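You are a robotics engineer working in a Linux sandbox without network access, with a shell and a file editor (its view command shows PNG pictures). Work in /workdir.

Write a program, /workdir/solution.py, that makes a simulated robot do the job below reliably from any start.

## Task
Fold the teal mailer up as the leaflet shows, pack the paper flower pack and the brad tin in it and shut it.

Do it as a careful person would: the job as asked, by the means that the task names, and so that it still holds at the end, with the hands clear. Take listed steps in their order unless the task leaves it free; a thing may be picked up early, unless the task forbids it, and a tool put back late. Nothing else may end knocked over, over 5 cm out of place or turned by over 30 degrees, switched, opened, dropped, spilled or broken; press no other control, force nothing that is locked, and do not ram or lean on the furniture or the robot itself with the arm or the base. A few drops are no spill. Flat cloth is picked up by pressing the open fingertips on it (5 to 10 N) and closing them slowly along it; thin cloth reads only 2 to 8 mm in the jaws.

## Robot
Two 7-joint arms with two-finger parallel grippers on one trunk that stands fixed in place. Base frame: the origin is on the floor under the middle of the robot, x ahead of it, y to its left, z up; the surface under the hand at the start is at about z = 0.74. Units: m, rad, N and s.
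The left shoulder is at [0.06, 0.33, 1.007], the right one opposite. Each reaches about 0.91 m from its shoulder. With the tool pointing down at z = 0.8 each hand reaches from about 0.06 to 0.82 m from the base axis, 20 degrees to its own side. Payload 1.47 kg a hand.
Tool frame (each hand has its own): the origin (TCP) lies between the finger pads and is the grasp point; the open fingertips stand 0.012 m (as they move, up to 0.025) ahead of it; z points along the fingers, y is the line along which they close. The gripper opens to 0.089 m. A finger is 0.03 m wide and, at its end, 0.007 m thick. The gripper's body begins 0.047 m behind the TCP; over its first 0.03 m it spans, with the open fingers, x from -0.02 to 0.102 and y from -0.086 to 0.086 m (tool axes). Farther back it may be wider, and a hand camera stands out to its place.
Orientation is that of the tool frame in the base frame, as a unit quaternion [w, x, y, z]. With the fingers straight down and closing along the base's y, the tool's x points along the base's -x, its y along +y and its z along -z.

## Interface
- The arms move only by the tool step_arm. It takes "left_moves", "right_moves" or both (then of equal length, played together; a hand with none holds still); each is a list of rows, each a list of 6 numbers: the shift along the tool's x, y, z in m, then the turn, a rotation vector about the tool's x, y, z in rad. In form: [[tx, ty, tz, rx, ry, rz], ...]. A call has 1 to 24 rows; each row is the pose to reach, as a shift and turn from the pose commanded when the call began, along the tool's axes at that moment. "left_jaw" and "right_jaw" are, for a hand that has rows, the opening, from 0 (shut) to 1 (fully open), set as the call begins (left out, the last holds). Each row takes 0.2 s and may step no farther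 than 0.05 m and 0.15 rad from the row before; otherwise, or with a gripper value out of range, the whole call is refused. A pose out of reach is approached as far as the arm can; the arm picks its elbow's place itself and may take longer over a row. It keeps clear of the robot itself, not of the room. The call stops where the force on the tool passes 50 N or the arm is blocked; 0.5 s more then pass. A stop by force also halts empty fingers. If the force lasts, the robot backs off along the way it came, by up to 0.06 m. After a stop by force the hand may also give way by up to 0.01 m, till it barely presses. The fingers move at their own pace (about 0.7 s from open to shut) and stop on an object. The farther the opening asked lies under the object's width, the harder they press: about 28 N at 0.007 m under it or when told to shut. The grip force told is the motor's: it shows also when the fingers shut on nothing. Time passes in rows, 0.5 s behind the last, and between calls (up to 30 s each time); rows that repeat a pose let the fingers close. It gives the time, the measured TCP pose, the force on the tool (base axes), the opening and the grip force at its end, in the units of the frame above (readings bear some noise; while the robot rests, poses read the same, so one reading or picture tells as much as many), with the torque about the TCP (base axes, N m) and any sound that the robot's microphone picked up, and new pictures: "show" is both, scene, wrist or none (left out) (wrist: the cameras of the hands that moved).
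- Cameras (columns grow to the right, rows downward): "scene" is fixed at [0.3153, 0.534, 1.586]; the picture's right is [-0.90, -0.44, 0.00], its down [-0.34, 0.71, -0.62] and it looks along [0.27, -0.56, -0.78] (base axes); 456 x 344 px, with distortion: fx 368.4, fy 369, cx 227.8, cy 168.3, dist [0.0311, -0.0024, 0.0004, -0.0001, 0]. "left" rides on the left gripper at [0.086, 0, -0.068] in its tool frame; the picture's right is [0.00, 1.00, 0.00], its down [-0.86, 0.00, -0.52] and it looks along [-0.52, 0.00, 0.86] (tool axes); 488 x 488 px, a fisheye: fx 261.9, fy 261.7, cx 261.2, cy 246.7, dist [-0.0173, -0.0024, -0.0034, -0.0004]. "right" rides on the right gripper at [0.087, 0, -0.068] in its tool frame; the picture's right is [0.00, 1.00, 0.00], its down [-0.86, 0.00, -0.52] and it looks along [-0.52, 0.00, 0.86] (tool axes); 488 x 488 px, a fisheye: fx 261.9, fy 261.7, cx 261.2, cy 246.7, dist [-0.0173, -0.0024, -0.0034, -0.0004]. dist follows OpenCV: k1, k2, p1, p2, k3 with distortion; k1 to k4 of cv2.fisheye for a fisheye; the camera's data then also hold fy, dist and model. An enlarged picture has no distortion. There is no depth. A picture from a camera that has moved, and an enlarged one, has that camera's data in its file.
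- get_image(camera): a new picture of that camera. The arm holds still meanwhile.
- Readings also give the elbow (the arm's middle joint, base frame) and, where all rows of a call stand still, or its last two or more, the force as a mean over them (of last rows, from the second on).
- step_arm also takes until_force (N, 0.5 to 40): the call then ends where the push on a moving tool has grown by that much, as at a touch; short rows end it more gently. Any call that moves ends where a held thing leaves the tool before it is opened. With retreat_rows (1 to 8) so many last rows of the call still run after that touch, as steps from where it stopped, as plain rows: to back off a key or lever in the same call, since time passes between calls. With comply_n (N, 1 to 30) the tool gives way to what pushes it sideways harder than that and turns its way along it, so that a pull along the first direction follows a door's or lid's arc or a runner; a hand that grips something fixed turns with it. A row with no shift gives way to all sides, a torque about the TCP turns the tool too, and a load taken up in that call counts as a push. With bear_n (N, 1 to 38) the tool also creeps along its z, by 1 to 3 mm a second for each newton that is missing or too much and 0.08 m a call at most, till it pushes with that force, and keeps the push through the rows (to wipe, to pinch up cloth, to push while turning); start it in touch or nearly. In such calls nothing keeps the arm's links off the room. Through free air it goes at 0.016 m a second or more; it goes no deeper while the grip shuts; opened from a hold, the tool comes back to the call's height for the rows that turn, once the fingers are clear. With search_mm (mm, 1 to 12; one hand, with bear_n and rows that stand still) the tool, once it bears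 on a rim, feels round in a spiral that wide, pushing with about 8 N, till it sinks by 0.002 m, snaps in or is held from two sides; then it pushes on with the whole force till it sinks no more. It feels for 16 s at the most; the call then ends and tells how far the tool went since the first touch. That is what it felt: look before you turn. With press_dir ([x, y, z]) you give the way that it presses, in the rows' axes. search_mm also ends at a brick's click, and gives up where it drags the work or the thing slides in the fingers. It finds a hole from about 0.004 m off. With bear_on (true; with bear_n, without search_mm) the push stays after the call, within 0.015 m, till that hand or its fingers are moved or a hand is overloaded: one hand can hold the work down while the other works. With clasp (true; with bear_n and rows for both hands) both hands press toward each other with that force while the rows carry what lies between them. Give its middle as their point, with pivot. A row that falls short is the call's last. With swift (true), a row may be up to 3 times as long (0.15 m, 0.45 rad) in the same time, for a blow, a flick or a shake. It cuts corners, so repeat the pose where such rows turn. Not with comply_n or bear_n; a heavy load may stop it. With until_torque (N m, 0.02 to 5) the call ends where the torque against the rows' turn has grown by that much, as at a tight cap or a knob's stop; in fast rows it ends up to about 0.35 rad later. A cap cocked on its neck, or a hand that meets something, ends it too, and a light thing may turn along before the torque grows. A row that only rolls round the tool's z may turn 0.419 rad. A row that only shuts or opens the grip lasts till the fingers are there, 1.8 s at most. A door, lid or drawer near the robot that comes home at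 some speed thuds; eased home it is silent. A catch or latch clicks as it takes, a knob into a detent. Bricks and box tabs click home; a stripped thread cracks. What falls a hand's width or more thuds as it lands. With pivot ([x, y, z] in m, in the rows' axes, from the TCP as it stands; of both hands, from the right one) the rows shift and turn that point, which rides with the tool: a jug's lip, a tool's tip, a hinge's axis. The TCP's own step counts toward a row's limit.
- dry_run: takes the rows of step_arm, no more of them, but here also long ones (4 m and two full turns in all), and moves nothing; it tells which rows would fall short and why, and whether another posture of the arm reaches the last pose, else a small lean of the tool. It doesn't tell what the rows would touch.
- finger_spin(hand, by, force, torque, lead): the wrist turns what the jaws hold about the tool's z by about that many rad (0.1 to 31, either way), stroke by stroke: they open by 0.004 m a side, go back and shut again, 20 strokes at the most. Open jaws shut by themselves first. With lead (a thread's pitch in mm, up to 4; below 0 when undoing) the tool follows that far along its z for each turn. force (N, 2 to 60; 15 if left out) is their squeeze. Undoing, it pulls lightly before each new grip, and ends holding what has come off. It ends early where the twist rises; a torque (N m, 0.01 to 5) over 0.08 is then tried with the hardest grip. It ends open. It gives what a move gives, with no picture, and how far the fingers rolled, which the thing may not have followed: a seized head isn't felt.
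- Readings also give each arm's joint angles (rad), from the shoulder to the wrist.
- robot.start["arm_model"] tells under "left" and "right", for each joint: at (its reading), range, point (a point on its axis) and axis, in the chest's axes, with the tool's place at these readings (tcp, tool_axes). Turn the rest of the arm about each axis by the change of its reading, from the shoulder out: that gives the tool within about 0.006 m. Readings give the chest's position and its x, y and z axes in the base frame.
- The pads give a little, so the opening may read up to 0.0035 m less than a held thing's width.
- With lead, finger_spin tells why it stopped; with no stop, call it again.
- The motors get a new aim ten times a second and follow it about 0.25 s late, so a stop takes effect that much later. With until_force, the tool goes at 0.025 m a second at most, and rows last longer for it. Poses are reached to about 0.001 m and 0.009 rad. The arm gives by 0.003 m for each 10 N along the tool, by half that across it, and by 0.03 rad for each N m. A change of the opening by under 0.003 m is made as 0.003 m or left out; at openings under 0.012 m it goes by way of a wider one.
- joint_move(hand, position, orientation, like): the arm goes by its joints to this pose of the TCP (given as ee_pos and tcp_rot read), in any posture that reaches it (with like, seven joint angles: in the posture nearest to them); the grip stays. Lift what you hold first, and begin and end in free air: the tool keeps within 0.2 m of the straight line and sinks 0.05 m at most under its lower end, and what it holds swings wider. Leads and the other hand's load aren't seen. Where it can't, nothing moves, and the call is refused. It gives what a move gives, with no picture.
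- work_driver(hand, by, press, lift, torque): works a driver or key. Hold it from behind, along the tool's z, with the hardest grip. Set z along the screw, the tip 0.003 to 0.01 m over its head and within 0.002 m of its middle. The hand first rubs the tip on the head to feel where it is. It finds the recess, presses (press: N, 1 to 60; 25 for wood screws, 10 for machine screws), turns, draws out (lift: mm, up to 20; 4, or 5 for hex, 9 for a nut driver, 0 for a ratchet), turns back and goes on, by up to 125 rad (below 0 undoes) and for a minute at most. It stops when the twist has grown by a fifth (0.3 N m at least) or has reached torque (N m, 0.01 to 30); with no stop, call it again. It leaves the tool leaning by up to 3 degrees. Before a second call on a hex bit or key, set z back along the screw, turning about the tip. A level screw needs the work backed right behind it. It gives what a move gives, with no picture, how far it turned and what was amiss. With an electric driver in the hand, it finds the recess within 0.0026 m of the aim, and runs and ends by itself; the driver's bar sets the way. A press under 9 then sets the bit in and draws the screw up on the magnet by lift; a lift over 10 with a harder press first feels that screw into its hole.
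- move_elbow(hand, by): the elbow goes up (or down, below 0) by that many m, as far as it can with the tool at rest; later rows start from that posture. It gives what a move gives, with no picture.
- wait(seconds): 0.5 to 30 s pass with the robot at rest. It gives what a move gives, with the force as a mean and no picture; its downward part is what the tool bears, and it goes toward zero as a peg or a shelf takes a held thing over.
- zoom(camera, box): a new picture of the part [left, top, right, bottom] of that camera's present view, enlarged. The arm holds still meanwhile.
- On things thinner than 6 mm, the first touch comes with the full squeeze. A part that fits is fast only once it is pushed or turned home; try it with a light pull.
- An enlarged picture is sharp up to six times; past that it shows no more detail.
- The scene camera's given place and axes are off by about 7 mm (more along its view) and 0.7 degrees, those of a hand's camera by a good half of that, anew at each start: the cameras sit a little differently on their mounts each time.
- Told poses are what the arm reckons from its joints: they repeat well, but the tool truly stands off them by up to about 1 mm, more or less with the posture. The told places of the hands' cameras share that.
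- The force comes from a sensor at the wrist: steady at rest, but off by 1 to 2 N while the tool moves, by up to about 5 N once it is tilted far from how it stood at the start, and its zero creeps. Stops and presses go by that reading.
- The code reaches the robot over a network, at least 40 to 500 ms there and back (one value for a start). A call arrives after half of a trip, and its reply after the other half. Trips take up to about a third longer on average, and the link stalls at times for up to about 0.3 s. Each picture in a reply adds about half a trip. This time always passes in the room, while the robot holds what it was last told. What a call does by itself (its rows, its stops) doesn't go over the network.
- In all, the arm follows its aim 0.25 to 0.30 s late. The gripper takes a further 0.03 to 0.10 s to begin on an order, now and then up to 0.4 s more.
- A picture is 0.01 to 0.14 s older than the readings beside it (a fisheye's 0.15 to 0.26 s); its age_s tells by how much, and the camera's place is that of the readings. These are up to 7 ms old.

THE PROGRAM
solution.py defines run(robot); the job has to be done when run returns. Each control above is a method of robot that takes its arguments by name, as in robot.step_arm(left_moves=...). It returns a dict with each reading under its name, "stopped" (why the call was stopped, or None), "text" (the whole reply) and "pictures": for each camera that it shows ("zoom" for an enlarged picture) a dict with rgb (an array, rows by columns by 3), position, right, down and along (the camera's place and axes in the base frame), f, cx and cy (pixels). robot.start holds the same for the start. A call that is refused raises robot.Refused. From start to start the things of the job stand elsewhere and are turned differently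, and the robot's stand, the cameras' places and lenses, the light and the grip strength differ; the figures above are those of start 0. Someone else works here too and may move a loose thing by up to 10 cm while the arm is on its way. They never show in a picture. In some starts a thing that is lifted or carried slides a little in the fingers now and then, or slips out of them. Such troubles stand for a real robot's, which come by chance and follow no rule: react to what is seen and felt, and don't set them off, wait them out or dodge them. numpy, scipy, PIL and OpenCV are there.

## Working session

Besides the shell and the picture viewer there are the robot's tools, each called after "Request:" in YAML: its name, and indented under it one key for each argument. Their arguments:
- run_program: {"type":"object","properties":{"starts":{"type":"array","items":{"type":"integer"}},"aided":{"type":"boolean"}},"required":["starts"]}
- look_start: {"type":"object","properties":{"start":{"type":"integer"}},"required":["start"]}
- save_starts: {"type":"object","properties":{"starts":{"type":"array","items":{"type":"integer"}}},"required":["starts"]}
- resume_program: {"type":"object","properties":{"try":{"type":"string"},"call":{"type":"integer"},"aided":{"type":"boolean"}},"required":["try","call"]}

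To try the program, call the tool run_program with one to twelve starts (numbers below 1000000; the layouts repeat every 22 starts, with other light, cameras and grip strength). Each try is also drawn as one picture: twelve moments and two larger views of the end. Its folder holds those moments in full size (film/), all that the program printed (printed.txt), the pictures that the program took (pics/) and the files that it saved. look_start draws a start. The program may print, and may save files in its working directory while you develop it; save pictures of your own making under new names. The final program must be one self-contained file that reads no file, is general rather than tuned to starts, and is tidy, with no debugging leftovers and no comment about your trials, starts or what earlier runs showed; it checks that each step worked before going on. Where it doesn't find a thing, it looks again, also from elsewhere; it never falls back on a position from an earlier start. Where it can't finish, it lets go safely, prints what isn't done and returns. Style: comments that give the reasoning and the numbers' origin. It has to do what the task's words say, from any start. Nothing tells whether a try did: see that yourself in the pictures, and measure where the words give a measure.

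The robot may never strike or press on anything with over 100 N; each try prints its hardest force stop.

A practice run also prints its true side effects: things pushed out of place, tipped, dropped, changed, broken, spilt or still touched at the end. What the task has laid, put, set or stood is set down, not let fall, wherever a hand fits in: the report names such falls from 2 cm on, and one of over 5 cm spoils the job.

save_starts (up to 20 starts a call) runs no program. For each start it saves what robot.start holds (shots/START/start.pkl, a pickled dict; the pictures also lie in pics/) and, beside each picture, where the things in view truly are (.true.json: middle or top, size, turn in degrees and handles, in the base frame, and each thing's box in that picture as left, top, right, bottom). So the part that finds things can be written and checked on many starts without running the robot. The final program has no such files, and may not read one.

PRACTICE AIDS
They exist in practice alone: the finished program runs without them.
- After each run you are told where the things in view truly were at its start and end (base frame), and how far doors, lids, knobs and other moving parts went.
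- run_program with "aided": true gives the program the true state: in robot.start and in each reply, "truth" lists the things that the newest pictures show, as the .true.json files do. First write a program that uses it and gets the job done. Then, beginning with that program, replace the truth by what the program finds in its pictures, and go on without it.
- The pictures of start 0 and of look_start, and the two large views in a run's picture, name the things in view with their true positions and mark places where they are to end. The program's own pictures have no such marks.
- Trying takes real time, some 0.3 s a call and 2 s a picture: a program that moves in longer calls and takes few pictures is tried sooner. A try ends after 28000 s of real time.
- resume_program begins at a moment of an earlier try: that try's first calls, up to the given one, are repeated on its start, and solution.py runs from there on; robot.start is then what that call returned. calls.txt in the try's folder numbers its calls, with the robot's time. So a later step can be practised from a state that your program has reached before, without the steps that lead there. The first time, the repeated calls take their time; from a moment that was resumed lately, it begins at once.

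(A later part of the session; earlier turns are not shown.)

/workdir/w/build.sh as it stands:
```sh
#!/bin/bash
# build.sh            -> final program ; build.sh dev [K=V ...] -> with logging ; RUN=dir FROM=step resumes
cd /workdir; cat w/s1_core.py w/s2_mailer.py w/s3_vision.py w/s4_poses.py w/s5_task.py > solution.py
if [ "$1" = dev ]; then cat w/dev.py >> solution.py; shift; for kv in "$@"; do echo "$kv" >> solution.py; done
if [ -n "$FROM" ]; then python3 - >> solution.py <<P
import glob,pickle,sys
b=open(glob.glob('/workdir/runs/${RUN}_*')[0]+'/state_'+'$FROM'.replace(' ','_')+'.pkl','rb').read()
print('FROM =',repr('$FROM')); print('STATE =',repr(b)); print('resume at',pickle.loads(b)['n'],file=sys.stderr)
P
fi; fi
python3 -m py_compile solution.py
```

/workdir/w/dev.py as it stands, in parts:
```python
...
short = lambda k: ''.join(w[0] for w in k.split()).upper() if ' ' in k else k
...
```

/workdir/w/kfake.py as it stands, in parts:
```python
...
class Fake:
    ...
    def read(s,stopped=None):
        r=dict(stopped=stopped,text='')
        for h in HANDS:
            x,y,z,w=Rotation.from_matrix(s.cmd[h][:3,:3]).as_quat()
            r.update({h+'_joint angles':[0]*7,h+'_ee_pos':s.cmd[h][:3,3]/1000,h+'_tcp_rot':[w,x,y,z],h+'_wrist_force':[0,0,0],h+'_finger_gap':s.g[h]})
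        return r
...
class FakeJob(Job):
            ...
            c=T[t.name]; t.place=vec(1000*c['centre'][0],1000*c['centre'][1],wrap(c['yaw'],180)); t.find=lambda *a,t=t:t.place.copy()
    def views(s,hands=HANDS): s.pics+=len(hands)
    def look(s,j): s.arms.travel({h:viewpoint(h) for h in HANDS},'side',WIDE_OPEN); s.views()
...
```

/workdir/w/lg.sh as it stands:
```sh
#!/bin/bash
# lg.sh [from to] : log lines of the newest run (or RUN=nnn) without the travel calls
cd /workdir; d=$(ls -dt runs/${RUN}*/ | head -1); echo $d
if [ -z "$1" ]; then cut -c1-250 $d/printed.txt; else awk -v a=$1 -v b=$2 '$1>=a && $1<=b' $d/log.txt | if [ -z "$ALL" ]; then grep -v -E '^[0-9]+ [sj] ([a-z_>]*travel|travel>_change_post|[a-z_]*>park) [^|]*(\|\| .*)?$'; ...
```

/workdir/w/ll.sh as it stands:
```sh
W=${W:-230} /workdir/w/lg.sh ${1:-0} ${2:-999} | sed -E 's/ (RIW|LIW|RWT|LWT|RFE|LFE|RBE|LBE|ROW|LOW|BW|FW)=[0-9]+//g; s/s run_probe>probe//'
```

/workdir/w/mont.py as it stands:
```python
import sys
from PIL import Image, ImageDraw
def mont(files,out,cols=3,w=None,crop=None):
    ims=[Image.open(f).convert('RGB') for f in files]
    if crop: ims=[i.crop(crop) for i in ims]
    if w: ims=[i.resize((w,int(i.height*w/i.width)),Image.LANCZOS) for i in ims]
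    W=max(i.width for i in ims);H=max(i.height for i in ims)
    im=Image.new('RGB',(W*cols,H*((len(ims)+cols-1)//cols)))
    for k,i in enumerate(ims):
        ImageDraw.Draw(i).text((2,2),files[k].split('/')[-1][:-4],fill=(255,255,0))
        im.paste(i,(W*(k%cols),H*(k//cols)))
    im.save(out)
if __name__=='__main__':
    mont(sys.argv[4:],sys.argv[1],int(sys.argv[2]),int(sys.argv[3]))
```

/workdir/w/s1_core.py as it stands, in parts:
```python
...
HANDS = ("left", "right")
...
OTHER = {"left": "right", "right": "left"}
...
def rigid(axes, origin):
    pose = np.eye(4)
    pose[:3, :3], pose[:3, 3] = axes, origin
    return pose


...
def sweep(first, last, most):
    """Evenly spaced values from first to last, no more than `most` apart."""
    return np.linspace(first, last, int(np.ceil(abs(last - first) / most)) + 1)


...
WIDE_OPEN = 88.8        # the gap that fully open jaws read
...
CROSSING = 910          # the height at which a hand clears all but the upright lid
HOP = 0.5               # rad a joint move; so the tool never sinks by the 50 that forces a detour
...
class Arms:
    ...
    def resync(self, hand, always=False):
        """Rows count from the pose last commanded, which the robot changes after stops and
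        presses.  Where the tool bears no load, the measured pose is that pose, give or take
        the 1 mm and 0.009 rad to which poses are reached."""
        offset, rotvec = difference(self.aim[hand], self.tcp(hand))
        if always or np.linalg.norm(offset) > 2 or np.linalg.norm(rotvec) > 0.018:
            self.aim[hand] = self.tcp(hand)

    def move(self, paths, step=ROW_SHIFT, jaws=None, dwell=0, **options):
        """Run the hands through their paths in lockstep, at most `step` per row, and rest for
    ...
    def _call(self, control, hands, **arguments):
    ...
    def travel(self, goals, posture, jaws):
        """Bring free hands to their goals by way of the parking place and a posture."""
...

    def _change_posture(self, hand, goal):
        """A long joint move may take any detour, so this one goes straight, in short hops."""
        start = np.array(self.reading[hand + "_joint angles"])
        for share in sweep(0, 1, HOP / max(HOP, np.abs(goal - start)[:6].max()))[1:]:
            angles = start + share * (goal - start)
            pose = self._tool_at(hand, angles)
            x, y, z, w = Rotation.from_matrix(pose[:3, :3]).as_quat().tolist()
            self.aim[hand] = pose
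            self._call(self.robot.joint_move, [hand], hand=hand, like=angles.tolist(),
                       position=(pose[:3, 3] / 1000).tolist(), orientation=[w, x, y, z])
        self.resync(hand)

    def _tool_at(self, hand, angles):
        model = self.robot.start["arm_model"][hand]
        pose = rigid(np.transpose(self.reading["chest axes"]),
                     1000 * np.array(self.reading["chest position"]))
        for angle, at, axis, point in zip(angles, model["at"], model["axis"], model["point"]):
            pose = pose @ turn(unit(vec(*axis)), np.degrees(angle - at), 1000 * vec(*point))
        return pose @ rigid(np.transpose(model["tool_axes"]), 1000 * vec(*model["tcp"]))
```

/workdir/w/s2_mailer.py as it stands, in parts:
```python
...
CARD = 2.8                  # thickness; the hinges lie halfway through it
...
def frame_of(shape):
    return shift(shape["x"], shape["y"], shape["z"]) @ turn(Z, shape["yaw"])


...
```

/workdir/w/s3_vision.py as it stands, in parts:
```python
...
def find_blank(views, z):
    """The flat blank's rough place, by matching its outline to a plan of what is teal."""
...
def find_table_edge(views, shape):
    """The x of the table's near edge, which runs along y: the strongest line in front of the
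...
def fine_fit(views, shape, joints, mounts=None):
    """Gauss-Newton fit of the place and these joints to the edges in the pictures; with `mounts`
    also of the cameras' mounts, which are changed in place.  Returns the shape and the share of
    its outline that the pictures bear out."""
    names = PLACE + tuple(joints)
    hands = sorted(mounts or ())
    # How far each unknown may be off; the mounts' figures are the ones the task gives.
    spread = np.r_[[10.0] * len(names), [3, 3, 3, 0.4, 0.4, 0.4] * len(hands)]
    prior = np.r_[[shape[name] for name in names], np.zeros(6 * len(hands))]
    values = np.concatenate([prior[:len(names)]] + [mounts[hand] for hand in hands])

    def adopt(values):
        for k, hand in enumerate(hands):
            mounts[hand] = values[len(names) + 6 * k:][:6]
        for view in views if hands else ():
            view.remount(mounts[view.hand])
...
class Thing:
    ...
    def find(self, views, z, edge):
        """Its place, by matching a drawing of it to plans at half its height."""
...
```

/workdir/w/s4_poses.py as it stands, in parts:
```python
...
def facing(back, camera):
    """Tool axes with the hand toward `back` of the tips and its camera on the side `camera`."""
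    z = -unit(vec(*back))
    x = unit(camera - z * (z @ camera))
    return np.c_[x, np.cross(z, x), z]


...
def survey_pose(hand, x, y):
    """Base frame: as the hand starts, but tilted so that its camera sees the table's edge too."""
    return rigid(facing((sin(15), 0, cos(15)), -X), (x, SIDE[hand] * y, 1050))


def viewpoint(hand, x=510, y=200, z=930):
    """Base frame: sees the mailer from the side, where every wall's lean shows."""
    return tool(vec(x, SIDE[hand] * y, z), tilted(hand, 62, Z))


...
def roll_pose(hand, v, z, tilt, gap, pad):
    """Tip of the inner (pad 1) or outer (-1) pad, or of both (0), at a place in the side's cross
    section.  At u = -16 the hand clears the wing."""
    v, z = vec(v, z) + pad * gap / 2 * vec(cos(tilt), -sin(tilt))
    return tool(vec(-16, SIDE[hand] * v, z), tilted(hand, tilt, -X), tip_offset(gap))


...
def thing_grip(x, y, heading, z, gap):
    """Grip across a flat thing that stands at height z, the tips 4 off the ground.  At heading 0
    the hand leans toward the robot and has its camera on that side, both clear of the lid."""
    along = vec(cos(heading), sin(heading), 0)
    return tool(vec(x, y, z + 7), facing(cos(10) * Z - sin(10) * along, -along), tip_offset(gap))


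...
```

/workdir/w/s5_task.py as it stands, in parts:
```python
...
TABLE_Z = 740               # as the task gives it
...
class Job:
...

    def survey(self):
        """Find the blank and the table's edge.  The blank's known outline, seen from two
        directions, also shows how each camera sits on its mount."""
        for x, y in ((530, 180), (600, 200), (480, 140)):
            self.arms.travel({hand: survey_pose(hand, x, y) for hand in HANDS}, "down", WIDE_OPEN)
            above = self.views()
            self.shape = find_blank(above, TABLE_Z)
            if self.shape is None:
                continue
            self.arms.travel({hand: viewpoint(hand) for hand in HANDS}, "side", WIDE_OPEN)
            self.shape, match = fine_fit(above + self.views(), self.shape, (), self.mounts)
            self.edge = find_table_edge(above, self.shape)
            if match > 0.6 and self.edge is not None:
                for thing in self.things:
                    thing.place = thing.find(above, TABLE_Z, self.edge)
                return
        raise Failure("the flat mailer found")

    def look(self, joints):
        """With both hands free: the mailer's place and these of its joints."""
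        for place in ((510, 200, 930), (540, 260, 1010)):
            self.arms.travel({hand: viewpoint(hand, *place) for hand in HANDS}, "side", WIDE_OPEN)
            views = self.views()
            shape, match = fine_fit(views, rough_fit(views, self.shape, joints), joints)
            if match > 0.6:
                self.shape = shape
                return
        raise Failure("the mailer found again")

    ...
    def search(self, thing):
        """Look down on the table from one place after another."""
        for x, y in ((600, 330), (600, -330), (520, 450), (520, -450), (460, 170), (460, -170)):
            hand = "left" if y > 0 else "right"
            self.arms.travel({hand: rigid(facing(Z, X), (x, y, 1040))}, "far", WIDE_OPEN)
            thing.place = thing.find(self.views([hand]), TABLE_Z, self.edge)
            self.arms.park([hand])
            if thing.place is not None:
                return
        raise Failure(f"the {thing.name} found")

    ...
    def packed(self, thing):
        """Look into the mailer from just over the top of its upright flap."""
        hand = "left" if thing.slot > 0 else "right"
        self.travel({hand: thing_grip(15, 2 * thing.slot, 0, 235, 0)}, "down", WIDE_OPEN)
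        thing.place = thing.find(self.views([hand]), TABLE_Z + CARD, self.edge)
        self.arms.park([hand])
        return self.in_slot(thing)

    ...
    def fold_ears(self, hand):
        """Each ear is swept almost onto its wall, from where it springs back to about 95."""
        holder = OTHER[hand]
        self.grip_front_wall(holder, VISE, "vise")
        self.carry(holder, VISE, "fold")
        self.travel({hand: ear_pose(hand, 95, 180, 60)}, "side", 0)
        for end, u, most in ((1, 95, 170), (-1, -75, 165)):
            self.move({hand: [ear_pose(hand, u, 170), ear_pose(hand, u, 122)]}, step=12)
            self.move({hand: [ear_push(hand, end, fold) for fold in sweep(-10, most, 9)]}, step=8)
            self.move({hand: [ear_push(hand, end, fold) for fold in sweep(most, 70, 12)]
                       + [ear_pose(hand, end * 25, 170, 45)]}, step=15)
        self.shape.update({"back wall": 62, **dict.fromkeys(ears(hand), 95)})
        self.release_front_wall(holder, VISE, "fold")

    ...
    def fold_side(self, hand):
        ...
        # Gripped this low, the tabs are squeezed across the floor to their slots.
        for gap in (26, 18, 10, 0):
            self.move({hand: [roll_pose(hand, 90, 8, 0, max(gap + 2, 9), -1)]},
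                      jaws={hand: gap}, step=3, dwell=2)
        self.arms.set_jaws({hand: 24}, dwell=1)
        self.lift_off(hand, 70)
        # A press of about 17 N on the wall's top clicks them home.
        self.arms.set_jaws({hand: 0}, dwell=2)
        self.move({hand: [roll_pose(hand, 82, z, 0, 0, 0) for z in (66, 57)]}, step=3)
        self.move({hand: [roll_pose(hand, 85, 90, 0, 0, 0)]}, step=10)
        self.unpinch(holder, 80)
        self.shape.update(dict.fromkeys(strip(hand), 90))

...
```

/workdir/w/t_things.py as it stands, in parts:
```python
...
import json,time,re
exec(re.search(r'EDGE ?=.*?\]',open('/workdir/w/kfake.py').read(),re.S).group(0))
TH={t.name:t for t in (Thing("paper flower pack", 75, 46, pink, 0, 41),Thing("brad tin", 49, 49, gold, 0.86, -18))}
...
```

```bash
cd /workdir && w/ll.sh
```

```text
runs/056_start9/
5 s lower_lid>pinch L[51.3 98.9 132.5] F[-0.2 -0.1 -0.4] g29.6 e0.3 || M(505,0,0,t0) flap=48 lid=2
6 s pinch>set_jaws L[51.5 98.9 132.3] F[-0.1 0. -0.4] g2.9 e0.3 || M(505,0,1,t0) flap=48 lid=1
11 s lower_lid>pinch R[51.1 -99. 132.1] F[-0.4 0.6 0.7] g29.6 e0.4 || M(504,0,1,t0) flap=48 lid=1
12 s pinch>set_jaws R[51.1 -99. 132.2] F[-0.6 0.6 0.7] g2.9 e0.4 || M(504,0,0,t0) flap=48 lid=1
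13 s tuck_flap>lower_lid L[-2.9 76.3 110.9] F[1.5 0.8 4.6] g3.2 e3.6 R[-3.9 -75.8 110.5] F[1.4 -0.3 5.3] g3.2 e2.7 || M(506,1,0,t0) LW=92 RW=92 flap=48 lid=31
14 s tuck_flap>lower_lid L[-16. 77.9 88.6] F[-0.4 0.9 5.4] g2.9 e2.5 R[-16.3 -76.8 88.3] F[2. 0.2 5.2] g2.9 e2.4 || M(506,1,0,t0) LW=88 RW=88 flap=48 lid=51
15 s tuck_flap>leave_wing L[-16. 77.9 88.6] F[-0.4 0.9 5.4] g2.9 e2.5 R[-17.3 -80.9 85.6] F[0.4 -0.2 2.] g22.1 e0.4 || M(506,1,0,t0) LW=88 RW=88 flap=48 lid=51
16 s tuck_flap>leave_wing L[-16. 77.9 88.5] F[-0.2 0.8 5.] g2.9 e2.5 R[-58.3 -128.3 163.5] F[0.6 -0.3 1.9] g22.1 e0.2 || M(506,1,0,t0) LW=88 RW=88 flap=48 lid=51
27 s tuck_flap R[36.3 13.2 84.8] F[0. 0.6 4.2] g68.0 e3.1 || M(506,1,0,t0) LW=88 RW=88 flap=48 lid=52
28 s tuck_flap>leave_wing L[-17.6 81.2 85.1] F[-0.6 -0.2 -0.1] g22.1 e1.1 || M(506,1,0,t0) LW=88 RW=88 flap=48 lid=53
29 s tuck_flap>leave_wing L[-59.2 128.8 163.6] F[0. 0.2 -0.3] g22.1 e1.2 || M(506,1,0,t0) LW=88 RW=88 flap=46 lid=53
30 s tuck_flap L[-85.8 -0.7 145.7] F[0.1 -0.2 -0.2] g0.0 e0.8 || M(506,1,0,t0) LW=88 RW=88 flap=46 lid=53
31 s tuck_flap L[-51.6 0.3 70.2] F[-0.1 0. -0.1] g0.0 e0.4 R[29.3 12.4 76.4] F[0.1 -0.3 2.8] g67.5 e1.4 || M(506,0,0,t0) LW=88 RW=88 flap=103 lid=70
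32 s tuck_flap L[-82. 119.6 132.4] F[0.1 0.2 -0.4] g0.0 e0.6 || M(506,0,0,t0) LW=88 RW=88 flap=103 lid=71
33 s tuck_flap R[41.3 13.5 115.2] F[-2. 0.5 -0.6] g67.2 e0.7 || M(506,0,0,t0) LW=88 RW=88 flap=103 lid=71
47 s shut_lid R[-31.4 -0.2 62.3] F[1. 0.9 4.3] g0.0 e1.8 || M(503,-1,0,t0) LW=89 RW=89 flap=90 lid=90
48 s shut_lid>lift_off R[-32.3 0.1 121.4] F[-0.5 0. 1.] g0.0 e0.6 || M(503,-1,0,t0) LW=89 RW=89 flap=90 lid=90
```

```bash
cd /workdir; ls runs/056_start9/film | tr '\n' ' '; P=runs/056_start9/pics; python3 w/mont.py /tmp/m.png 4 330 $(ls $P/*.png | tail -4)
```

```text
00_645s.png 01_682s.png 02_682s.png 03_718s.png 04_757s.png 05_757s.png 06_798s.png 07_798s.png 08_841s.png 09_886s.png 10_886s.png 11_916s.png 
```

View /tmp/m.png

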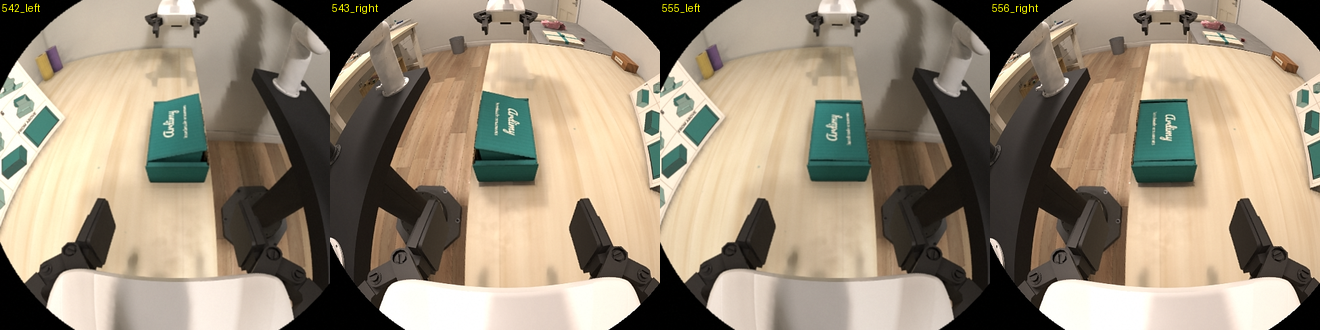

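```bash
cd /workdir && python3 - <<'E'
s=open('w/s1_core.py').read()
a=s.index("    def _change_posture("); b=s.index("    def _tool_at(")
s=s[:a]+'''    def _change_posture(self, hand, goal):
        """A long joint move may take any detour, so this one goes straight, in short hops.
        Only where the straight way would dip the tool is the way left to the robot."""
        start = np.array(self.reading[hand + "_joint angles"])
        shares = sweep(0, 1, HOP / max(HOP, np.abs(goal - start)[:6].max()))[1:]
        way = start + shares[:, None] * (goal - start)
        if min(self._tool_at(hand, angles)[2, 3] for angles in way) < CROSSING + 15:
            way = [goal]
        for angles in way:
            pose = self._tool_at(hand, angles)
            x, y, z, w = Rotation.from_matrix(pose[:3, :3]).as_quat().tolist()
            self.aim[hand] = pose
            self._call(self.robot.joint_move, [hand], hand=hand, like=angles.tolist(),
                       position=(pose[:3, 3] / 1000).tolist(), orientation=[w, x, y, z])
        self.resync(hand)

'''+s[b:]
open('w/s1_core.py','w').write(s)

s=open('w/s3_vision.py').read()
s=s.replace("""    # How far each unknown may be off; the mounts' figures are the ones the task gives.
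    spread = np.r_[[10.0] * len(names), [3, 3, 3, 0.4, 0.4, 0.4] * len(hands)]""","""    # How far each unknown may be off; a mount is off most along the camera's view.
    spread = np.r_[[10.0] * len(names), [3, 3, 7, 0.4, 0.4, 0.4] * len(hands)]""")
open('w/s3_vision.py','w').write(s)

s=open('w/s5_task.py').read()
s=s.replace('''    def survey(self):''','''    def views_from(self, goals, posture):
        """A picture bears its camera's place, so it also serves where the hand has stopped short."""
        try:
            self.arms.travel(goals, posture, WIDE_OPEN)
        except Miss as miss:
            print(f"on the way to look: {miss}")
        return self.views(goals)

    def survey(self):''')
s=s.replace('''            self.arms.travel({hand: survey_pose(hand, x, y) for hand in HANDS}, "down", WIDE_OPEN)
            above = self.views()
            self.shape = find_blank(above, TABLE_Z)''','''            top = self.views_from({hand: survey_pose(hand, x, y) for hand in HANDS}, "down")
            self.shape = find_blank(top, TABLE_Z)''')
s=s.replace('''            self.arms.travel({hand: viewpoint(hand) for hand in HANDS}, "side", WIDE_OPEN)
            self.shape, match = fine_fit(above + self.views(), self.shape, (), self.mounts)
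            self.edge = find_table_edge(above, self.shape)''','''            sides = self.views_from({hand: viewpoint(hand) for hand in HANDS}, "side")
            self.mounts = {hand: np.zeros(6) for hand in HANDS}
            self.shape, match = fine_fit(top + sides, self.shape, (), self.mounts)
            self.edge = find_table_edge(top, self.shape)''').replace("thing.find(above,","thing.find(top,")
s=s.replace('''            self.arms.travel({hand: viewpoint(hand, *place) for hand in HANDS}, "side", WIDE_OPEN)
            views = self.views()
''','''            views = self.views_from({hand: viewpoint(hand, *place) for hand in HANDS}, "side")
''')
s=s.replace('''            self.arms.travel({hand: rigid(facing(Z, X), (x, y, 1040))}, "far", WIDE_OPEN)
            thing.place = thing.find(self.views([hand]), TABLE_Z, self.edge)''','''            views = self.views_from({hand: rigid(facing(Z, X), (x, y, 1040))}, "far")
            thing.place = thing.find(views, TABLE_Z, self.edge)''')
s=s.replace('''        self.travel({hand: thing_grip(15, 2 * thing.slot, 0, 235, 0)}, "down", WIDE_OPEN)
        thing.place = thing.find(self.views([hand]), TABLE_Z + CARD, self.edge)''','''        over = frame_of(self.shape) @ thing_grip(15, 2 * thing.slot, 0, 235, 0)
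        thing.place = thing.find(self.views_from({hand: over}, "down"), TABLE_Z + CARD, self.edge)''')
s=s.replace('''        self.move({hand: [roll_pose(hand, 82, z, 0, 0, 0) for z in (66, 57)]}, step=3)
        self.move({hand: [roll_pose(hand, 85, 90, 0, 0, 0)]}, step=10)
''','''        for depth in (57, 54):
            self.move({hand: [roll_pose(hand, 82, z, 0, 0, 0) for z in (66, depth)]}, step=3)
            self.move({hand: [roll_pose(hand, 85, 90, 0, 0, 0)]}, step=10)
            if self.arms.heard.count("click") >= 2:
                break
''').replace('''        holder = OTHER[hand]
        first = self.shape''','''        holder = OTHER[hand]
        self.arms.heard = ""
        first = self.shape''')
open('w/s5_task.py','w').write(s)
k=open('w/kfake.py').read()
k=k.replace("def views(s,hands=HANDS): s.pics+=len(hands)","def views(s,hands=HANDS): s.pics+=len(hands); return []")
open('w/kfake.py','w').write(k)
E
python3 w/kfake.py 0 | head -3; w/build.sh dev "TRIES=3" "CHEAT=False"
```

```text
start 0 calls 404 time 891 pics 40
   left down lo 0.05 travel>park [ 0.34 -0.14 -0.21  1.98  0.01  1.56 -3.01]
   right down lo 0.05 travel>park [ 0.34 -0.14 -0.21  1.98  0.01  1.56 -3.01]
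```

Request:
run_program:
  starts: [21,19,0]
  aided: true

```text
start 21: the program ran to its end; ended at 1024 s after 505 calls; force stops 0; side effects: none; picture: runs/057_start21/film.png
truly, at the start (base frame, m): teal mailer middle [0.531, -0.203, 0.741], turned -129.0 degrees; paper flower pack middle [0.49, 0.183, 0.749], turned 43.0 degrees; teal mailer inside top [0.534, -0.206, 0.743], turned -129.0 degrees; brad tin middle [0.563, -0.444, 0.749], turned 137.0 degrees; teal mailer left front ear middle [0.534, -0.067, 0.741], turned to -0.0 degrees (shut 90.0, open 0.0); teal mailer right inner wall middle [0.414, -0.348, 0.741], turned to 0.0 degrees (shut 90.0, open 0.0); teal mailer right wall top middle [0.435, -0.322, 0.741], turned to 0.0 degrees (shut 90.0, open 0.0); teal mailer right outer wall middle [0.456, -0.296, 0.741], turned to -0.0 degrees (shut 90.0, open 0.0); teal mailer right back ear middle [0.527, -0.34, 0.741], turned to 0.0 degrees (shut 90.0, open 0.0); teal mailer front wall middle [0.465, -0.151, 0.741], turned to 0.0 degrees (shut 90.0, open 0.0); teal mailer right front ear middle [0.398, -0.236, 0.741], turned to -0.0 degrees (shut 90.0, open 0.0); teal mailer left outer wall middle [0.605, -0.111, 0.741], turned to -0.0 degrees (shut 90.0, open 0.0); teal mailer right lid wing middle [0.598, -0.385, 0.741], turned to 0.0 degrees (shut 90.0, open 0.0); teal mailer left wall top middle [0.627, -0.084, 0.741], turned to 0.0 degrees (shut 90.0, open 0.0); teal mailer left inner wall middle [0.648, -0.059, 0.741], turned to 0.0 degrees (shut 90.0, open 0.0); teal mailer back wall middle [0.596, -0.256, 0.741], turned to -0.0 degrees (shut 90.0, open 0.0)
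truly, at the end (base frame, m): teal mailer right wall top middle [0.496, -0.087, 0.803], turned to 83.4 degrees (shut 90.0, open 0.0); teal mailer left wall top middle [0.491, 0.084, 0.803], turned to 80.9 degrees (shut 90.0, open 0.0); teal mailer right outer wall middle [0.496, -0.09, 0.772], turned to 89.6 degrees (shut 90.0, open 0.0); teal mailer right lid wing middle [0.496, -0.079, 0.779], turned to 89.0 degrees (shut 90.0, open 0.0); teal mailer left outer wall middle [0.491, 0.087, 0.772], turned to 89.6 degrees (shut 90.0, open 0.0); teal mailer right inner wall middle [0.495, -0.083, 0.773], turned to 95.9 degrees (shut 90.0, open 0.0); teal mailer left lid wing middle [0.492, 0.076, 0.779], turned to 89.0 degrees (shut 90.0, open 0.0); teal mailer left inner wall middle [0.491, 0.08, 0.774], turned to 98.3 degrees (shut 90.0, open 0.0); teal mailer lid middle [0.493, -0.001, 0.801], turned to 90.2 degrees (shut 90.0, open 0.0); teal mailer back wall middle [0.546, 0.0, 0.772], turned to 91.3 degrees (shut 90.0, open 0.0); teal mailer front wall middle [0.439, -0.003, 0.772], turned to 89.1 degrees (shut 90.0, open 0.0)
truly, parts that move: teal mailer left front ear turns from 90 (shut) to 0 (open) degrees: -0 at the start, -0.2 to 172 on the way, 89.5 at the end; teal mailer right inner wall turns from 90 (shut) to 0 (open) degrees: 0 at the start, 0 to 109.1 on the way, 95.9 at the end; teal mailer right wall top turns from 90 (shut) to 0 (open) degrees: 0 at the start, 0 to 99 on the way, 83.4 at the end; teal mailer right outer wall turns from 90 (shut) to 0 (open) degrees: -0 at the start, -0 to 90.5 on the way, 89.6 at the end; teal mailer right back ear turns from 90 (shut) to 0 (open) degrees: 0 at the start, 0 to 172 on the way, 89.5 at the end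; teal mailer front wall turns from 90 (shut) to 0 (open) degrees: 0 at the start, 0 to 90.8 on the way, 89.1 at the end; teal mailer right front ear turns from 90 (shut) to 0 (open) degrees: -0 at the start, -0 to 172 on the way, 89.5 at the end; teal mailer left outer wall turns from 90 (shut) to 0 (open) degrees: -0 at the start, -1.5 to 90.4 on the way, 89.6 at the end
in [ 565.6 -448.2    0. ] [ 2.6 -4.2  0. ]
[16] survey x=531(+0.3) y=-203(-1.8) yaw=-39(+0.5)
  edge 333.0 {'left': array([ -0.5,  -5.1, -16.4,   0.1,  -0.1,  -0.4]), 'right': array([-2.2,  0.9,  0.7,  0.3, -0. , -0.2])} [(array([487.4, 182.7,  44. ]), [0.49, 0.183], 43.0), (array([ 565.6, -448.2,    0. ]), [0.563, -0.444], 137.0)]
[16] == front wall up
[21]   paper flower pack [487.5 181.9  42. ] [-2.5 -1.1 -1. ]
[23]   paper flower pack [487.5 183.5  44. ] [-2.5  0.5  1. ]
[36]   brad tin [ 563.3 -446.1    0. ] [ 0.3 -2.1  0. ]
[38]   brad tin [ 563.5 -445.7    0. ] [ 0.5 -1.7  0. ]
[56] look x=531(+0.6) y=-203(-1.8) yaw=-39(+0.6)
[82] look x=406(-1.3) y=0(-0.9) yaw=-2(+0.5)
[120] look x=454(-0.2) y=6(-0.2) yaw=0(+0.5) FW=60(+0.0?)
[120] == back wall up
[155] look x=496(-1.1) y=1(+0.1) yaw=0(+0.3) pitch=-0(+0.0?) FW=60(+0.0?) BW=60(+0.0?)
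[155] == left ears in
[196] look x=494(-0.8) y=1(-0.5) yaw=0(+0.4) FW=60(+0.0?) BW=59(+0.0?) LFE=90(+0.1) LBE=94(-0.3)
[196] == right ears in
[237] look x=495(-1.1) y=0(+0.0) yaw=0(+0.5) FW=61(+0.0?) BW=61(+0.0?) RFE=91(-0.9) RBE=92(-0.8)
[237] == right side wall locked
[276] wall x=495(-0.2) y=0(-0.3) yaw=0(+0.2) BW=86(+1.1)
[290] wall x=496(-0.2) y=-1(+0.7) yaw=0(+0.6) BW=86(+1.1)
[319] look x=496(-0.8) y=-1(+0.9) yaw=0(+0.4) FW=90(+0.0?) BW=88(+0.0?) ROW=90(-2.0) RWT=83(+7.4) RIW=96(-6.5)
[319] == left side wall locked
left side wall locked: stopped in row 4 (left hand): the held thing left the tool; the commanded pose is now the measured one
[361] look x=496(+0.0) y=0(+0.2) yaw=1(+0.2) FW=89(+0.0?) BW=90(+0.0?) LOW=90(+58.2) LWT=80(-59.3) LIW=99(-98.9)
[361] == paper flower pack packed
[366]   paper flower pack [609.6 239.6  60. ] [-1.4 -0.4  0. ]
[368]   paper flower pack [609.4 240.3  60. ] [-1.6  0.3  0. ]
[388] look x=495(+0.2) y=-1(+0.7) yaw=1(+0.3)
[393]   paper flower pack [497.5  47.1   2. ] [-1.5  0.1  1. ]
[394] == brad tin packed
[399]   brad tin [ 598.5 -471.     0. ] [-0.5 -2.   0. ]
[401]   brad tin [ 600.1 -470.9    0. ] [ 1.1 -1.9  0. ]
[419] look x=495(+0.1) y=-1(+0.4) yaw=1(+0.3)
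[424]   brad tin [495.4 -18.8   0. ] [ 0.4 -0.8 -0. ]
[425] == flap creased
[450] look x=495(+0.7) y=-1(+0.5) yaw=1(+0.2) lid=1(+0.0?) flap=47(-0.9) LW=-0(+0.3) RW=0(+0.1)
[450] == flap tucked in
[492] look x=496(-1.9) y=-1(-0.3) yaw=1(+0.9) lid=72(+0.0?) flap=103(+0.0?) LW=88(-0.5) RW=88(-0.5)
[492] == lid shut
[505] look x=493(-0.3) y=-1(-0.1) yaw=2(+0.3) lid=87(+0.0?) flap=90(+0.0?) LW=89(-1.0) RW=89(-1.0)
ALL DONE 505

start 19: the program ran to its end; ended at 500 s after 279 calls; force stops 0; side effects: none; picture: runs/057_start19/film.png
truly, at the start (base frame, m): teal mailer middle [0.613, 0.073, 0.741], turned -68.0 degrees; paper flower pack middle [0.646, 0.316, 0.749], turned -109.0 degrees; teal mailer inside top [0.617, 0.074, 0.743], turned -68.0 degrees; brad tin middle [0.66, -0.322, 0.749], turned -154.0 degrees
truly, at the end (base frame, m): teal mailer middle [0.461, 0.015, 0.787], turned -78.0 degrees; paper flower pack middle [0.646, 0.316, 0.749], turned -109.0 degrees; teal mailer inside top [0.464, 0.016, 0.785], turned -78.0 degrees; brad tin middle [0.66, -0.322, 0.749], turned -154.0 degrees; teal mailer right inner wall middle [0.526, -0.155, 0.804], turned to 1.4 degrees (shut 90.0, open 0.0); teal mailer left front ear middle [0.447, 0.099, 0.851], turned to 89.8 degrees (shut 90.0, open 0.0); teal mailer left inner wall middle [0.423, 0.198, 0.788], turned to 0.4 degrees (shut 90.0, open 0.0); teal mailer right wall top middle [0.51, -0.127, 0.798], turned to 1.4 degrees (shut 90.0, open 0.0); teal mailer right front ear middle [0.483, -0.067, 0.851], turned to 88.4 degrees (shut 90.0, open 0.0); teal mailer left wall top middle [0.429, 0.165, 0.788], turned to 0.7 degrees (shut 90.0, open 0.0); teal mailer left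 outer wall middle [0.436, 0.132, 0.788], turned to 0.6 degrees (shut 90.0, open 0.0); teal mailer right outer wall middle [0.494, -0.098, 0.792], turned to 18.8 degrees (shut 90.0, open 0.0); teal mailer left back ear middle [0.499, 0.11, 0.765], turned to 90.5 degrees (shut 90.0, open 0.0); teal mailer left lid wing middle [0.578, 0.142, 0.744], turned to 0.1 degrees (shut 90.0, open 0.0); teal mailer front wall middle [0.444, 0.012, 0.861], turned to 53.0 degrees (shut 90.0, open 0.0); teal mailer right back ear middle [0.535, -0.055, 0.765], turned to 90.4 degrees (shut 90.0, open 0.0)
truly, parts that move: teal mailer left inner wall turns from 90 (shut) to 0 (open) degrees: 0 at the start, 0 to 0.4 on the way, 0.4 at the end; teal mailer left wall top turns from 90 (shut) to 0 (open) degrees: 0 at the start, 0 to 0.7 on the way, 0.7 at the end; teal mailer left front ear turns from 90 (shut) to 0 (open) degrees: -0 at the start, -0 to 172 on the way, 89.8 at the end; teal mailer left outer wall turns from 90 (shut) to 0 (open) degrees: -0 at the start, -1.3 to 14.1 on the way, 0.6 at the end; teal mailer left back ear turns from 90 (shut) to 0 (open) degrees: 0 at the start, -0.2 to 172 on the way, 90.5 at the end; teal mailer front wall turns from 90 (shut) to 0 (open) degrees: 0 at the start, -0.1 to 92.5 on the way, 53 at the end; teal mailer right front ear turns from 90 (shut) to 0 (open) degrees: -0 at the start, -0 to 172 on the way, 88.4 at the end; teal mailer left lid wing turns from 90 (shut) to 0 (open) degrees: 0 at the start, 0 to 0.1 on the way, 0.1 at the end
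[16]   paper flower pack [646.6 318.7  72. ] [0.6 2.7 1. ]
[16]   brad tin [ 661.1 -324.6    0. ] [ 1.1 -2.6 -0. ]
[16] survey x=613(+0.7) y=73(+0.3) yaw=22(+0.2)
  edge 434.0 {'left': array([ 2.8,  2.4, -5.4,  0.1,  0.2, -0.1]), 'right': array([ 2. ,  4.2, -9.1, -0. ,  0.4,  0.1])} [(array([646.6, 318.7,  72. ]), [0.646, 0.316], -109.0), (array([ 661.1, -324.6,    0. ]), [0.66, -0.322], -154.0)]
[16] == front wall up
[22] look x=613(+0.6) y=73(+0.5) yaw=22(+0.3)
[47] look x=507(+0.4) y=0(-0.0) yaw=2(+0.1)
[85] look x=452(-0.1) y=4(+0.3) yaw=0(+0.0) FW=60(+0.0?)
[85] == back wall up
[120] look x=509(+0.4) y=0(+0.3) yaw=0(+0.1) pitch=0(+0.0?) FW=60(+0.0?) BW=60(+0.0?)
[120] == left ears in
[161] look x=509(+0.3) y=1(-0.7) yaw=0(+0.2) FW=60(+0.0?) BW=56(+0.0?) LFE=90(-0.5) LBE=91(-0.8)
[161] == right ears in
[202] look x=508(+0.4) y=-2(+0.3) yaw=-0(+0.1) FW=61(+0.0?) BW=57(+0.0?) RFE=90(-0.6) RBE=91(-1.3)
[202] == right side wall locked
[242] wall x=509(-0.2) y=0(+1.7) yaw=0(+0.3) BW=89(+1.6)
[256] wall x=510(-0.2) y=2(-1.9) yaw=1(-0.0) BW=89(+2.3)
right side wall locked: the back wall stands at 92 degrees
[279] look x=461(+48.8) y=15(-14.9) yaw=12(-11.5) FW=53(+35.0) BW=92(+0.0?) ROW=19(+31.2) RWT=1(-1.4) RIW=1(-1.4)
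Not done: the mailer found again

start 0: the program ran to its end; ended at 1065 s after 507 calls; force stops 0; side effects: none; picture: runs/057_start0/film.png
truly, at the start (base frame, m): teal mailer middle [0.506, -0.006, 0.741], turned -128.0 degrees; paper flower pack middle [0.597, 0.325, 0.749], turned 5.0 degrees; teal mailer inside top [0.509, -0.009, 0.743], turned -128.0 degrees; brad tin middle [0.549, -0.319, 0.749], turned -174.0 degrees; teal mailer right inner wall middle [0.391, -0.153, 0.741], turned to 0.0 degrees (shut 90.0, open 0.0); teal mailer right wall top middle [0.412, -0.127, 0.741], turned to 0.0 degrees (shut 90.0, open 0.0); teal mailer right outer wall middle [0.433, -0.1, 0.741], turned to -0.0 degrees (shut 90.0, open 0.0); teal mailer right back ear middle [0.504, -0.143, 0.741], turned to 0.0 degrees (shut 90.0, open 0.0); teal mailer right front ear middle [0.374, -0.041, 0.741], turned to -0.0 degrees (shut 90.0, open 0.0); teal mailer right lid wing middle [0.576, -0.187, 0.741], turned to 0.0 degrees (shut 90.0, open 0.0); teal mailer back wall middle [0.572, -0.058, 0.741], turned to -0.0 degrees (shut 90.0, open 0.0); teal mailer left front ear middle [0.507, 0.13, 0.741], turned to -0.0 degrees (shut 90.0, open 0.0); teal mailer lid middle [0.637, -0.108, 0.741], turned to -0.0 degrees (shut 90.0, open 0.0); teal mailer front wall middle [0.44, 0.045, 0.741], turned to 0.0 degrees (shut 90.0, open 0.0); teal mailer left outer wall middle [0.579, 0.088, 0.741], turned to -0.0 degrees (shut 90.0, open 0.0); teal mailer left wall top middle [0.6, 0.114, 0.741], turned to 0.0 degrees (shut 90.0, open 0.0)
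truly, at the end (base frame, m): teal mailer left wall top middle [0.488, 0.093, 0.803], turned to 81.2 degrees (shut 90.0, open 0.0); teal mailer right wall top middle [0.496, -0.077, 0.803], turned to 81.9 degrees (shut 90.0, open 0.0); teal mailer left outer wall middle [0.488, 0.096, 0.772], turned to 89.6 degrees (shut 90.0, open 0.0); teal mailer left lid wing middle [0.488, 0.085, 0.779], turned to 89.0 degrees (shut 90.0, open 0.0); teal mailer left inner wall middle [0.488, 0.089, 0.774], turned to 98.0 degrees (shut 90.0, open 0.0); teal mailer right outer wall middle [0.496, -0.081, 0.772], turned to 89.6 degrees (shut 90.0, open 0.0); teal mailer right lid wing middle [0.496, -0.069, 0.779], turned to 89.0 degrees (shut 90.0, open 0.0); teal mailer right inner wall middle [0.496, -0.073, 0.773], turned to 97.4 degrees (shut 90.0, open 0.0); teal mailer lid middle [0.492, 0.008, 0.802], turned to 89.8 degrees (shut 90.0, open 0.0); teal mailer back wall middle [0.545, 0.01, 0.772], turned to 91.3 degrees (shut 90.0, open 0.0); teal mailer tuck flap middle [0.441, 0.005, 0.774], turned to 89.8 degrees (shut 90.0, open 0.0); teal mailer front wall middle [0.438, 0.005, 0.772], turned to 89.1 degrees (shut 90.0, open 0.0)
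truly, parts that move: teal mailer right inner wall turns from 90 (shut) to 0 (open) degrees: 0 at the start, 0 to 109.5 on the way, 97.4 at the end; teal mailer right wall top turns from 90 (shut) to 0 (open) degrees: 0 at the start, 0 to 98 on the way, 81.9 at the end; teal mailer right outer wall turns from 90 (shut) to 0 (open) degrees: -0 at the start, -0 to 90.4 on the way, 89.6 at the end; teal mailer right back ear turns from 90 (shut) to 0 (open) degrees: 0 at the start, 0 to 172 on the way, 89.5 at the end; teal mailer right front ear turns from 90 (shut) to 0 (open) degrees: -0 at the start, -0 to 171.9 on the way, 89.5 at the end; teal mailer right lid wing turns from 90 (shut) to 0 (open) degrees: 0 at the start, 0 to 92.2 on the way, 89 at the end; teal mailer back wall turns from 90 (shut) to 0 (open) degrees: -0 at the start, -0 to 136.6 on the way, 91.3 at the end; teal mailer left front ear turns from 90 (shut) to 0 (open) degrees: -0 at the start, -0 to 172 on the way, 89.5 at the end
[15]   paper flower pack [594.9 326.7   6. ] [-2.1  1.7  1. ]
[15]   brad tin [ 549.3 -323.5    0. ] [ 0.3 -4.5 -0. ]
[15] survey x=506(-1.9) y=-6(-0.4) yaw=-38(+0.4)
  edge 382.0 {'left': array([ 2.5,  1.6, -1.3, -0.1,  0.1, -0.5]), 'right': array([ 2.1,  4.3,  4.7,  0.1,  0.6, -0.4])} [(array([594.9, 326.7,   6. ]), [0.597, 0.325], 5.0), (array([ 549.3, -323.5,    0. ]), [0.549, -0.319], -174.0)]
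[15] == front wall up
[20]   paper flower pack [598.6 323.6   6. ] [ 1.6 -1.4  1. ]
[22]   paper flower pack [599.  323.2   6. ] [ 2.  -1.8  1. ]
[35]   brad tin [ 547.2 -320.2    0. ] [-1.8 -1.2 -0. ]
[37]   brad tin [ 548.1 -320.4    0. ] [-0.9 -1.4 -0. ]
[54] look x=506(-1.9) y=-6(-0.1) yaw=-38(+0.4)
[79] look x=456(-1.9) y=0(-0.0) yaw=-1(+0.1)
[117] look x=455(-1.5) y=5(-0.3) yaw=0(+0.3) FW=60(+0.0?)
[117] == back wall up
[152] look x=496(-1.0) y=1(-0.1) yaw=0(+0.2) pitch=0(+0.0?) FW=60(+0.0?) BW=60(+0.0?)
[152] == left ears in
[193] look x=495(-1.1) y=0(-0.1) yaw=0(+0.0) FW=60(+0.0?) BW=55(+0.0?) LFE=91(+1.1) LBE=92(+0.3)
[193] == right ears in
[234] look x=495(-1.8) y=0(+0.2) yaw=0(-0.0) FW=61(+0.0?) BW=60(+0.0?) RFE=90(+0.5) RBE=92(+0.7)
[234] == right side wall locked
[273] wall x=495(-1.1) y=1(-0.1) yaw=0(+0.3) BW=87(+1.4)
[287] wall x=494(-0.8) y=1(-4.1) yaw=0(+0.4) BW=87(+1.2)
[316] look x=494(-1.2) y=1(+0.5) yaw=0(+0.5) FW=91(+0.0?) BW=89(+0.0?) ROW=90(-2.1) RWT=81(+8.9) RIW=98(-8.0)
[316] == left side wall locked
[363] look x=493(-0.3) y=1(+1.2) yaw=0(+0.4) FW=90(+0.0?) BW=91(+0.0?) LOW=90(+0.0) LWT=81(+9.4) LIW=99(-8.6)
[363] == paper flower pack packed
[368]   paper flower pack [608.5 319.9  60. ] [-2.5 -1.1  0. ]
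[370]   paper flower pack [608.5 320.6  60. ] [-2.5 -0.4  0. ]
[389] look x=496(-1.4) y=8(+0.8) yaw=2(+0.1)
[394]   paper flower pack [500.2  50.6  -2. ] [-1.8  0.6  0. ]
[395] == brad tin packed
[400]   brad tin [ 597.9 -320.6    0. ] [-2.1 -0.6 -0. ]
[402]   brad tin [ 599.1 -320.3    0. ] [-0.9 -0.3 -0. ]
[421] look x=496(-0.6) y=9(+0.4) yaw=2(+0.1)
[426]   brad tin [495.1  -9.8   0. ] [-1.9 -0.8 -0. ]
[427] == flap creased
[452] look x=495(-0.8) y=9(-0.1) yaw=3(-0.1) lid=1(-0.8) flap=48(-1.1) LW=0(-0.1) RW=0(-0.3)
[452] == flap tucked in
[494] look x=495(-2.0) y=8(+0.1) yaw=2(+0.4) lid=70(+0.5) flap=103(+3.6) LW=88(-0.5) RW=88(-0.5)
[494] == lid shut
[507] look x=492(-2.4) y=8(+0.6) yaw=3(+0.2) lid=90(+0.5) flap=90(+0.2) LW=89(-1.0) RW=89(-1.0)
ALL DONE 507
```

```bash
cd /workdir && ls w runs | head -120 && wc -l w/s*.py w/dev.py && cat w/build.sh w/lg.sh w/ll.sh
```

```text
runs:
003_start7
004_start13
005_start13
006_start13
007_start13
008_start13
009_start13
010_start13
011_start13
012_start13
013_start13
014_start13
015_start13
016_start13
017_start13
018_start13
019_start13
020_start13
021_start13
022_start13
023_start13
024_start13
025_start13
026_start13
027_start13
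028_start13
029_start13
030_start13
031_start13
032_start13
033_start13
034_start13
035_start13
036_start13
037_start13
038_start13
039_start13
040_start13
041_start13
042_start13
043_start13
044_start13
045_start13
046_start13
047_start9
048_start9
049_start9
050_start3
051_start9
052_start9
053_start9
054_start9
055_start9
056_start9
057_start0
057_start19
057_start21

w:
a.png
b.png
build.sh
dev.py
e1.py
e10.py
e11.py
e12.py
e13.py
e14.py
e15.py
e16.py
e17.py
e18.py
e19.py
e2.py
e20.py
e21.py
e22.py
e3.py
e4.py
e5.py
e6.py
e7.py
e8.py
e9.py
f_ears.py
f_lid.py
f_press.py
f_shut.py
f_side.py
fake.py
geo.py
items.py
k2.py
k3.py
k4.py
k5.py
kfake.py
kfam.py
kin.py
kjm.py
kplan.py
kwall.py
last.sh
lay.py
lg.sh
lib.py
ll.sh
m_left0.png
m_left1.png
m_right0.png
m_right1.png
m_scene0.png
m_scene1.png
mk.sh
model.py
mont.py
ortho.py
p1.py
  254 w/s1_core.py
  116 w/s2_mailer.py
  316 w/s3_vision.py
  201 w/s4_poses.py
  606 w/s5_task.py
   18 w/seeds.py
   17 w/summ.py
  124 w/dev.py
 1652 total
#!/bin/bash
# build.sh            -> final program ; build.sh dev [K=V ...] -> with logging ; RUN=dir FROM=step resumes
cd /workdir; cat w/s1_core.py w/s2_mailer.py w/s3_vision.py w/s4_poses.py w/s5_task.py > solution.py
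if [ "$1" = dev ]; then cat w/dev.py >> solution.py; shift; for kv in "$@"; do echo "$kv" >> solution.py; done
if [ -n "$FROM" ]; then python3 - >> solution.py <<P
import glob,pickle,sys
b=open(glob.glob('/workdir/runs/${RUN}_*')[0]+'/state_'+'$FROM'.replace(' ','_')+'.pkl','rb').read()
print('FROM =',repr('$FROM')); print('STATE =',repr(b)); print('resume at',pickle.loads(b)['n'],file=sys.stderr)
P
fi; fi
python3 -m py_compile solution.py
#!/bin/bash
# lg.sh [from to] : log lines of the newest run (or RUN=nnn) without the travel calls
cd /workdir; d=$(ls -dt runs/${RUN}*/ | head -1); echo $d
if [ -z "$1" ]; then cut -c1-250 $d/printed.txt; else awk -v a=$1 -v b=$2 '$1>=a && $1<=b' $d/log.txt | if [ -z "$ALL" ]; then grep -v -E '^[0-9]+ [sj] ([a-z_>]*travel|travel>_change_post|[a-z_]*>park) [^|]*(\|\| .*)?$'; else cat; fi | cut -c1-${W:-200}; fi
W=${W:-230} /workdir/w/lg.sh ${1:-0} ${2:-999} | sed -E 's/ (RIW|LIW|RWT|LWT|RFE|LFE|RBE|LBE|ROW|LOW|BW|FW)=[0-9]+//g; s/s run_probe>probe//'
```

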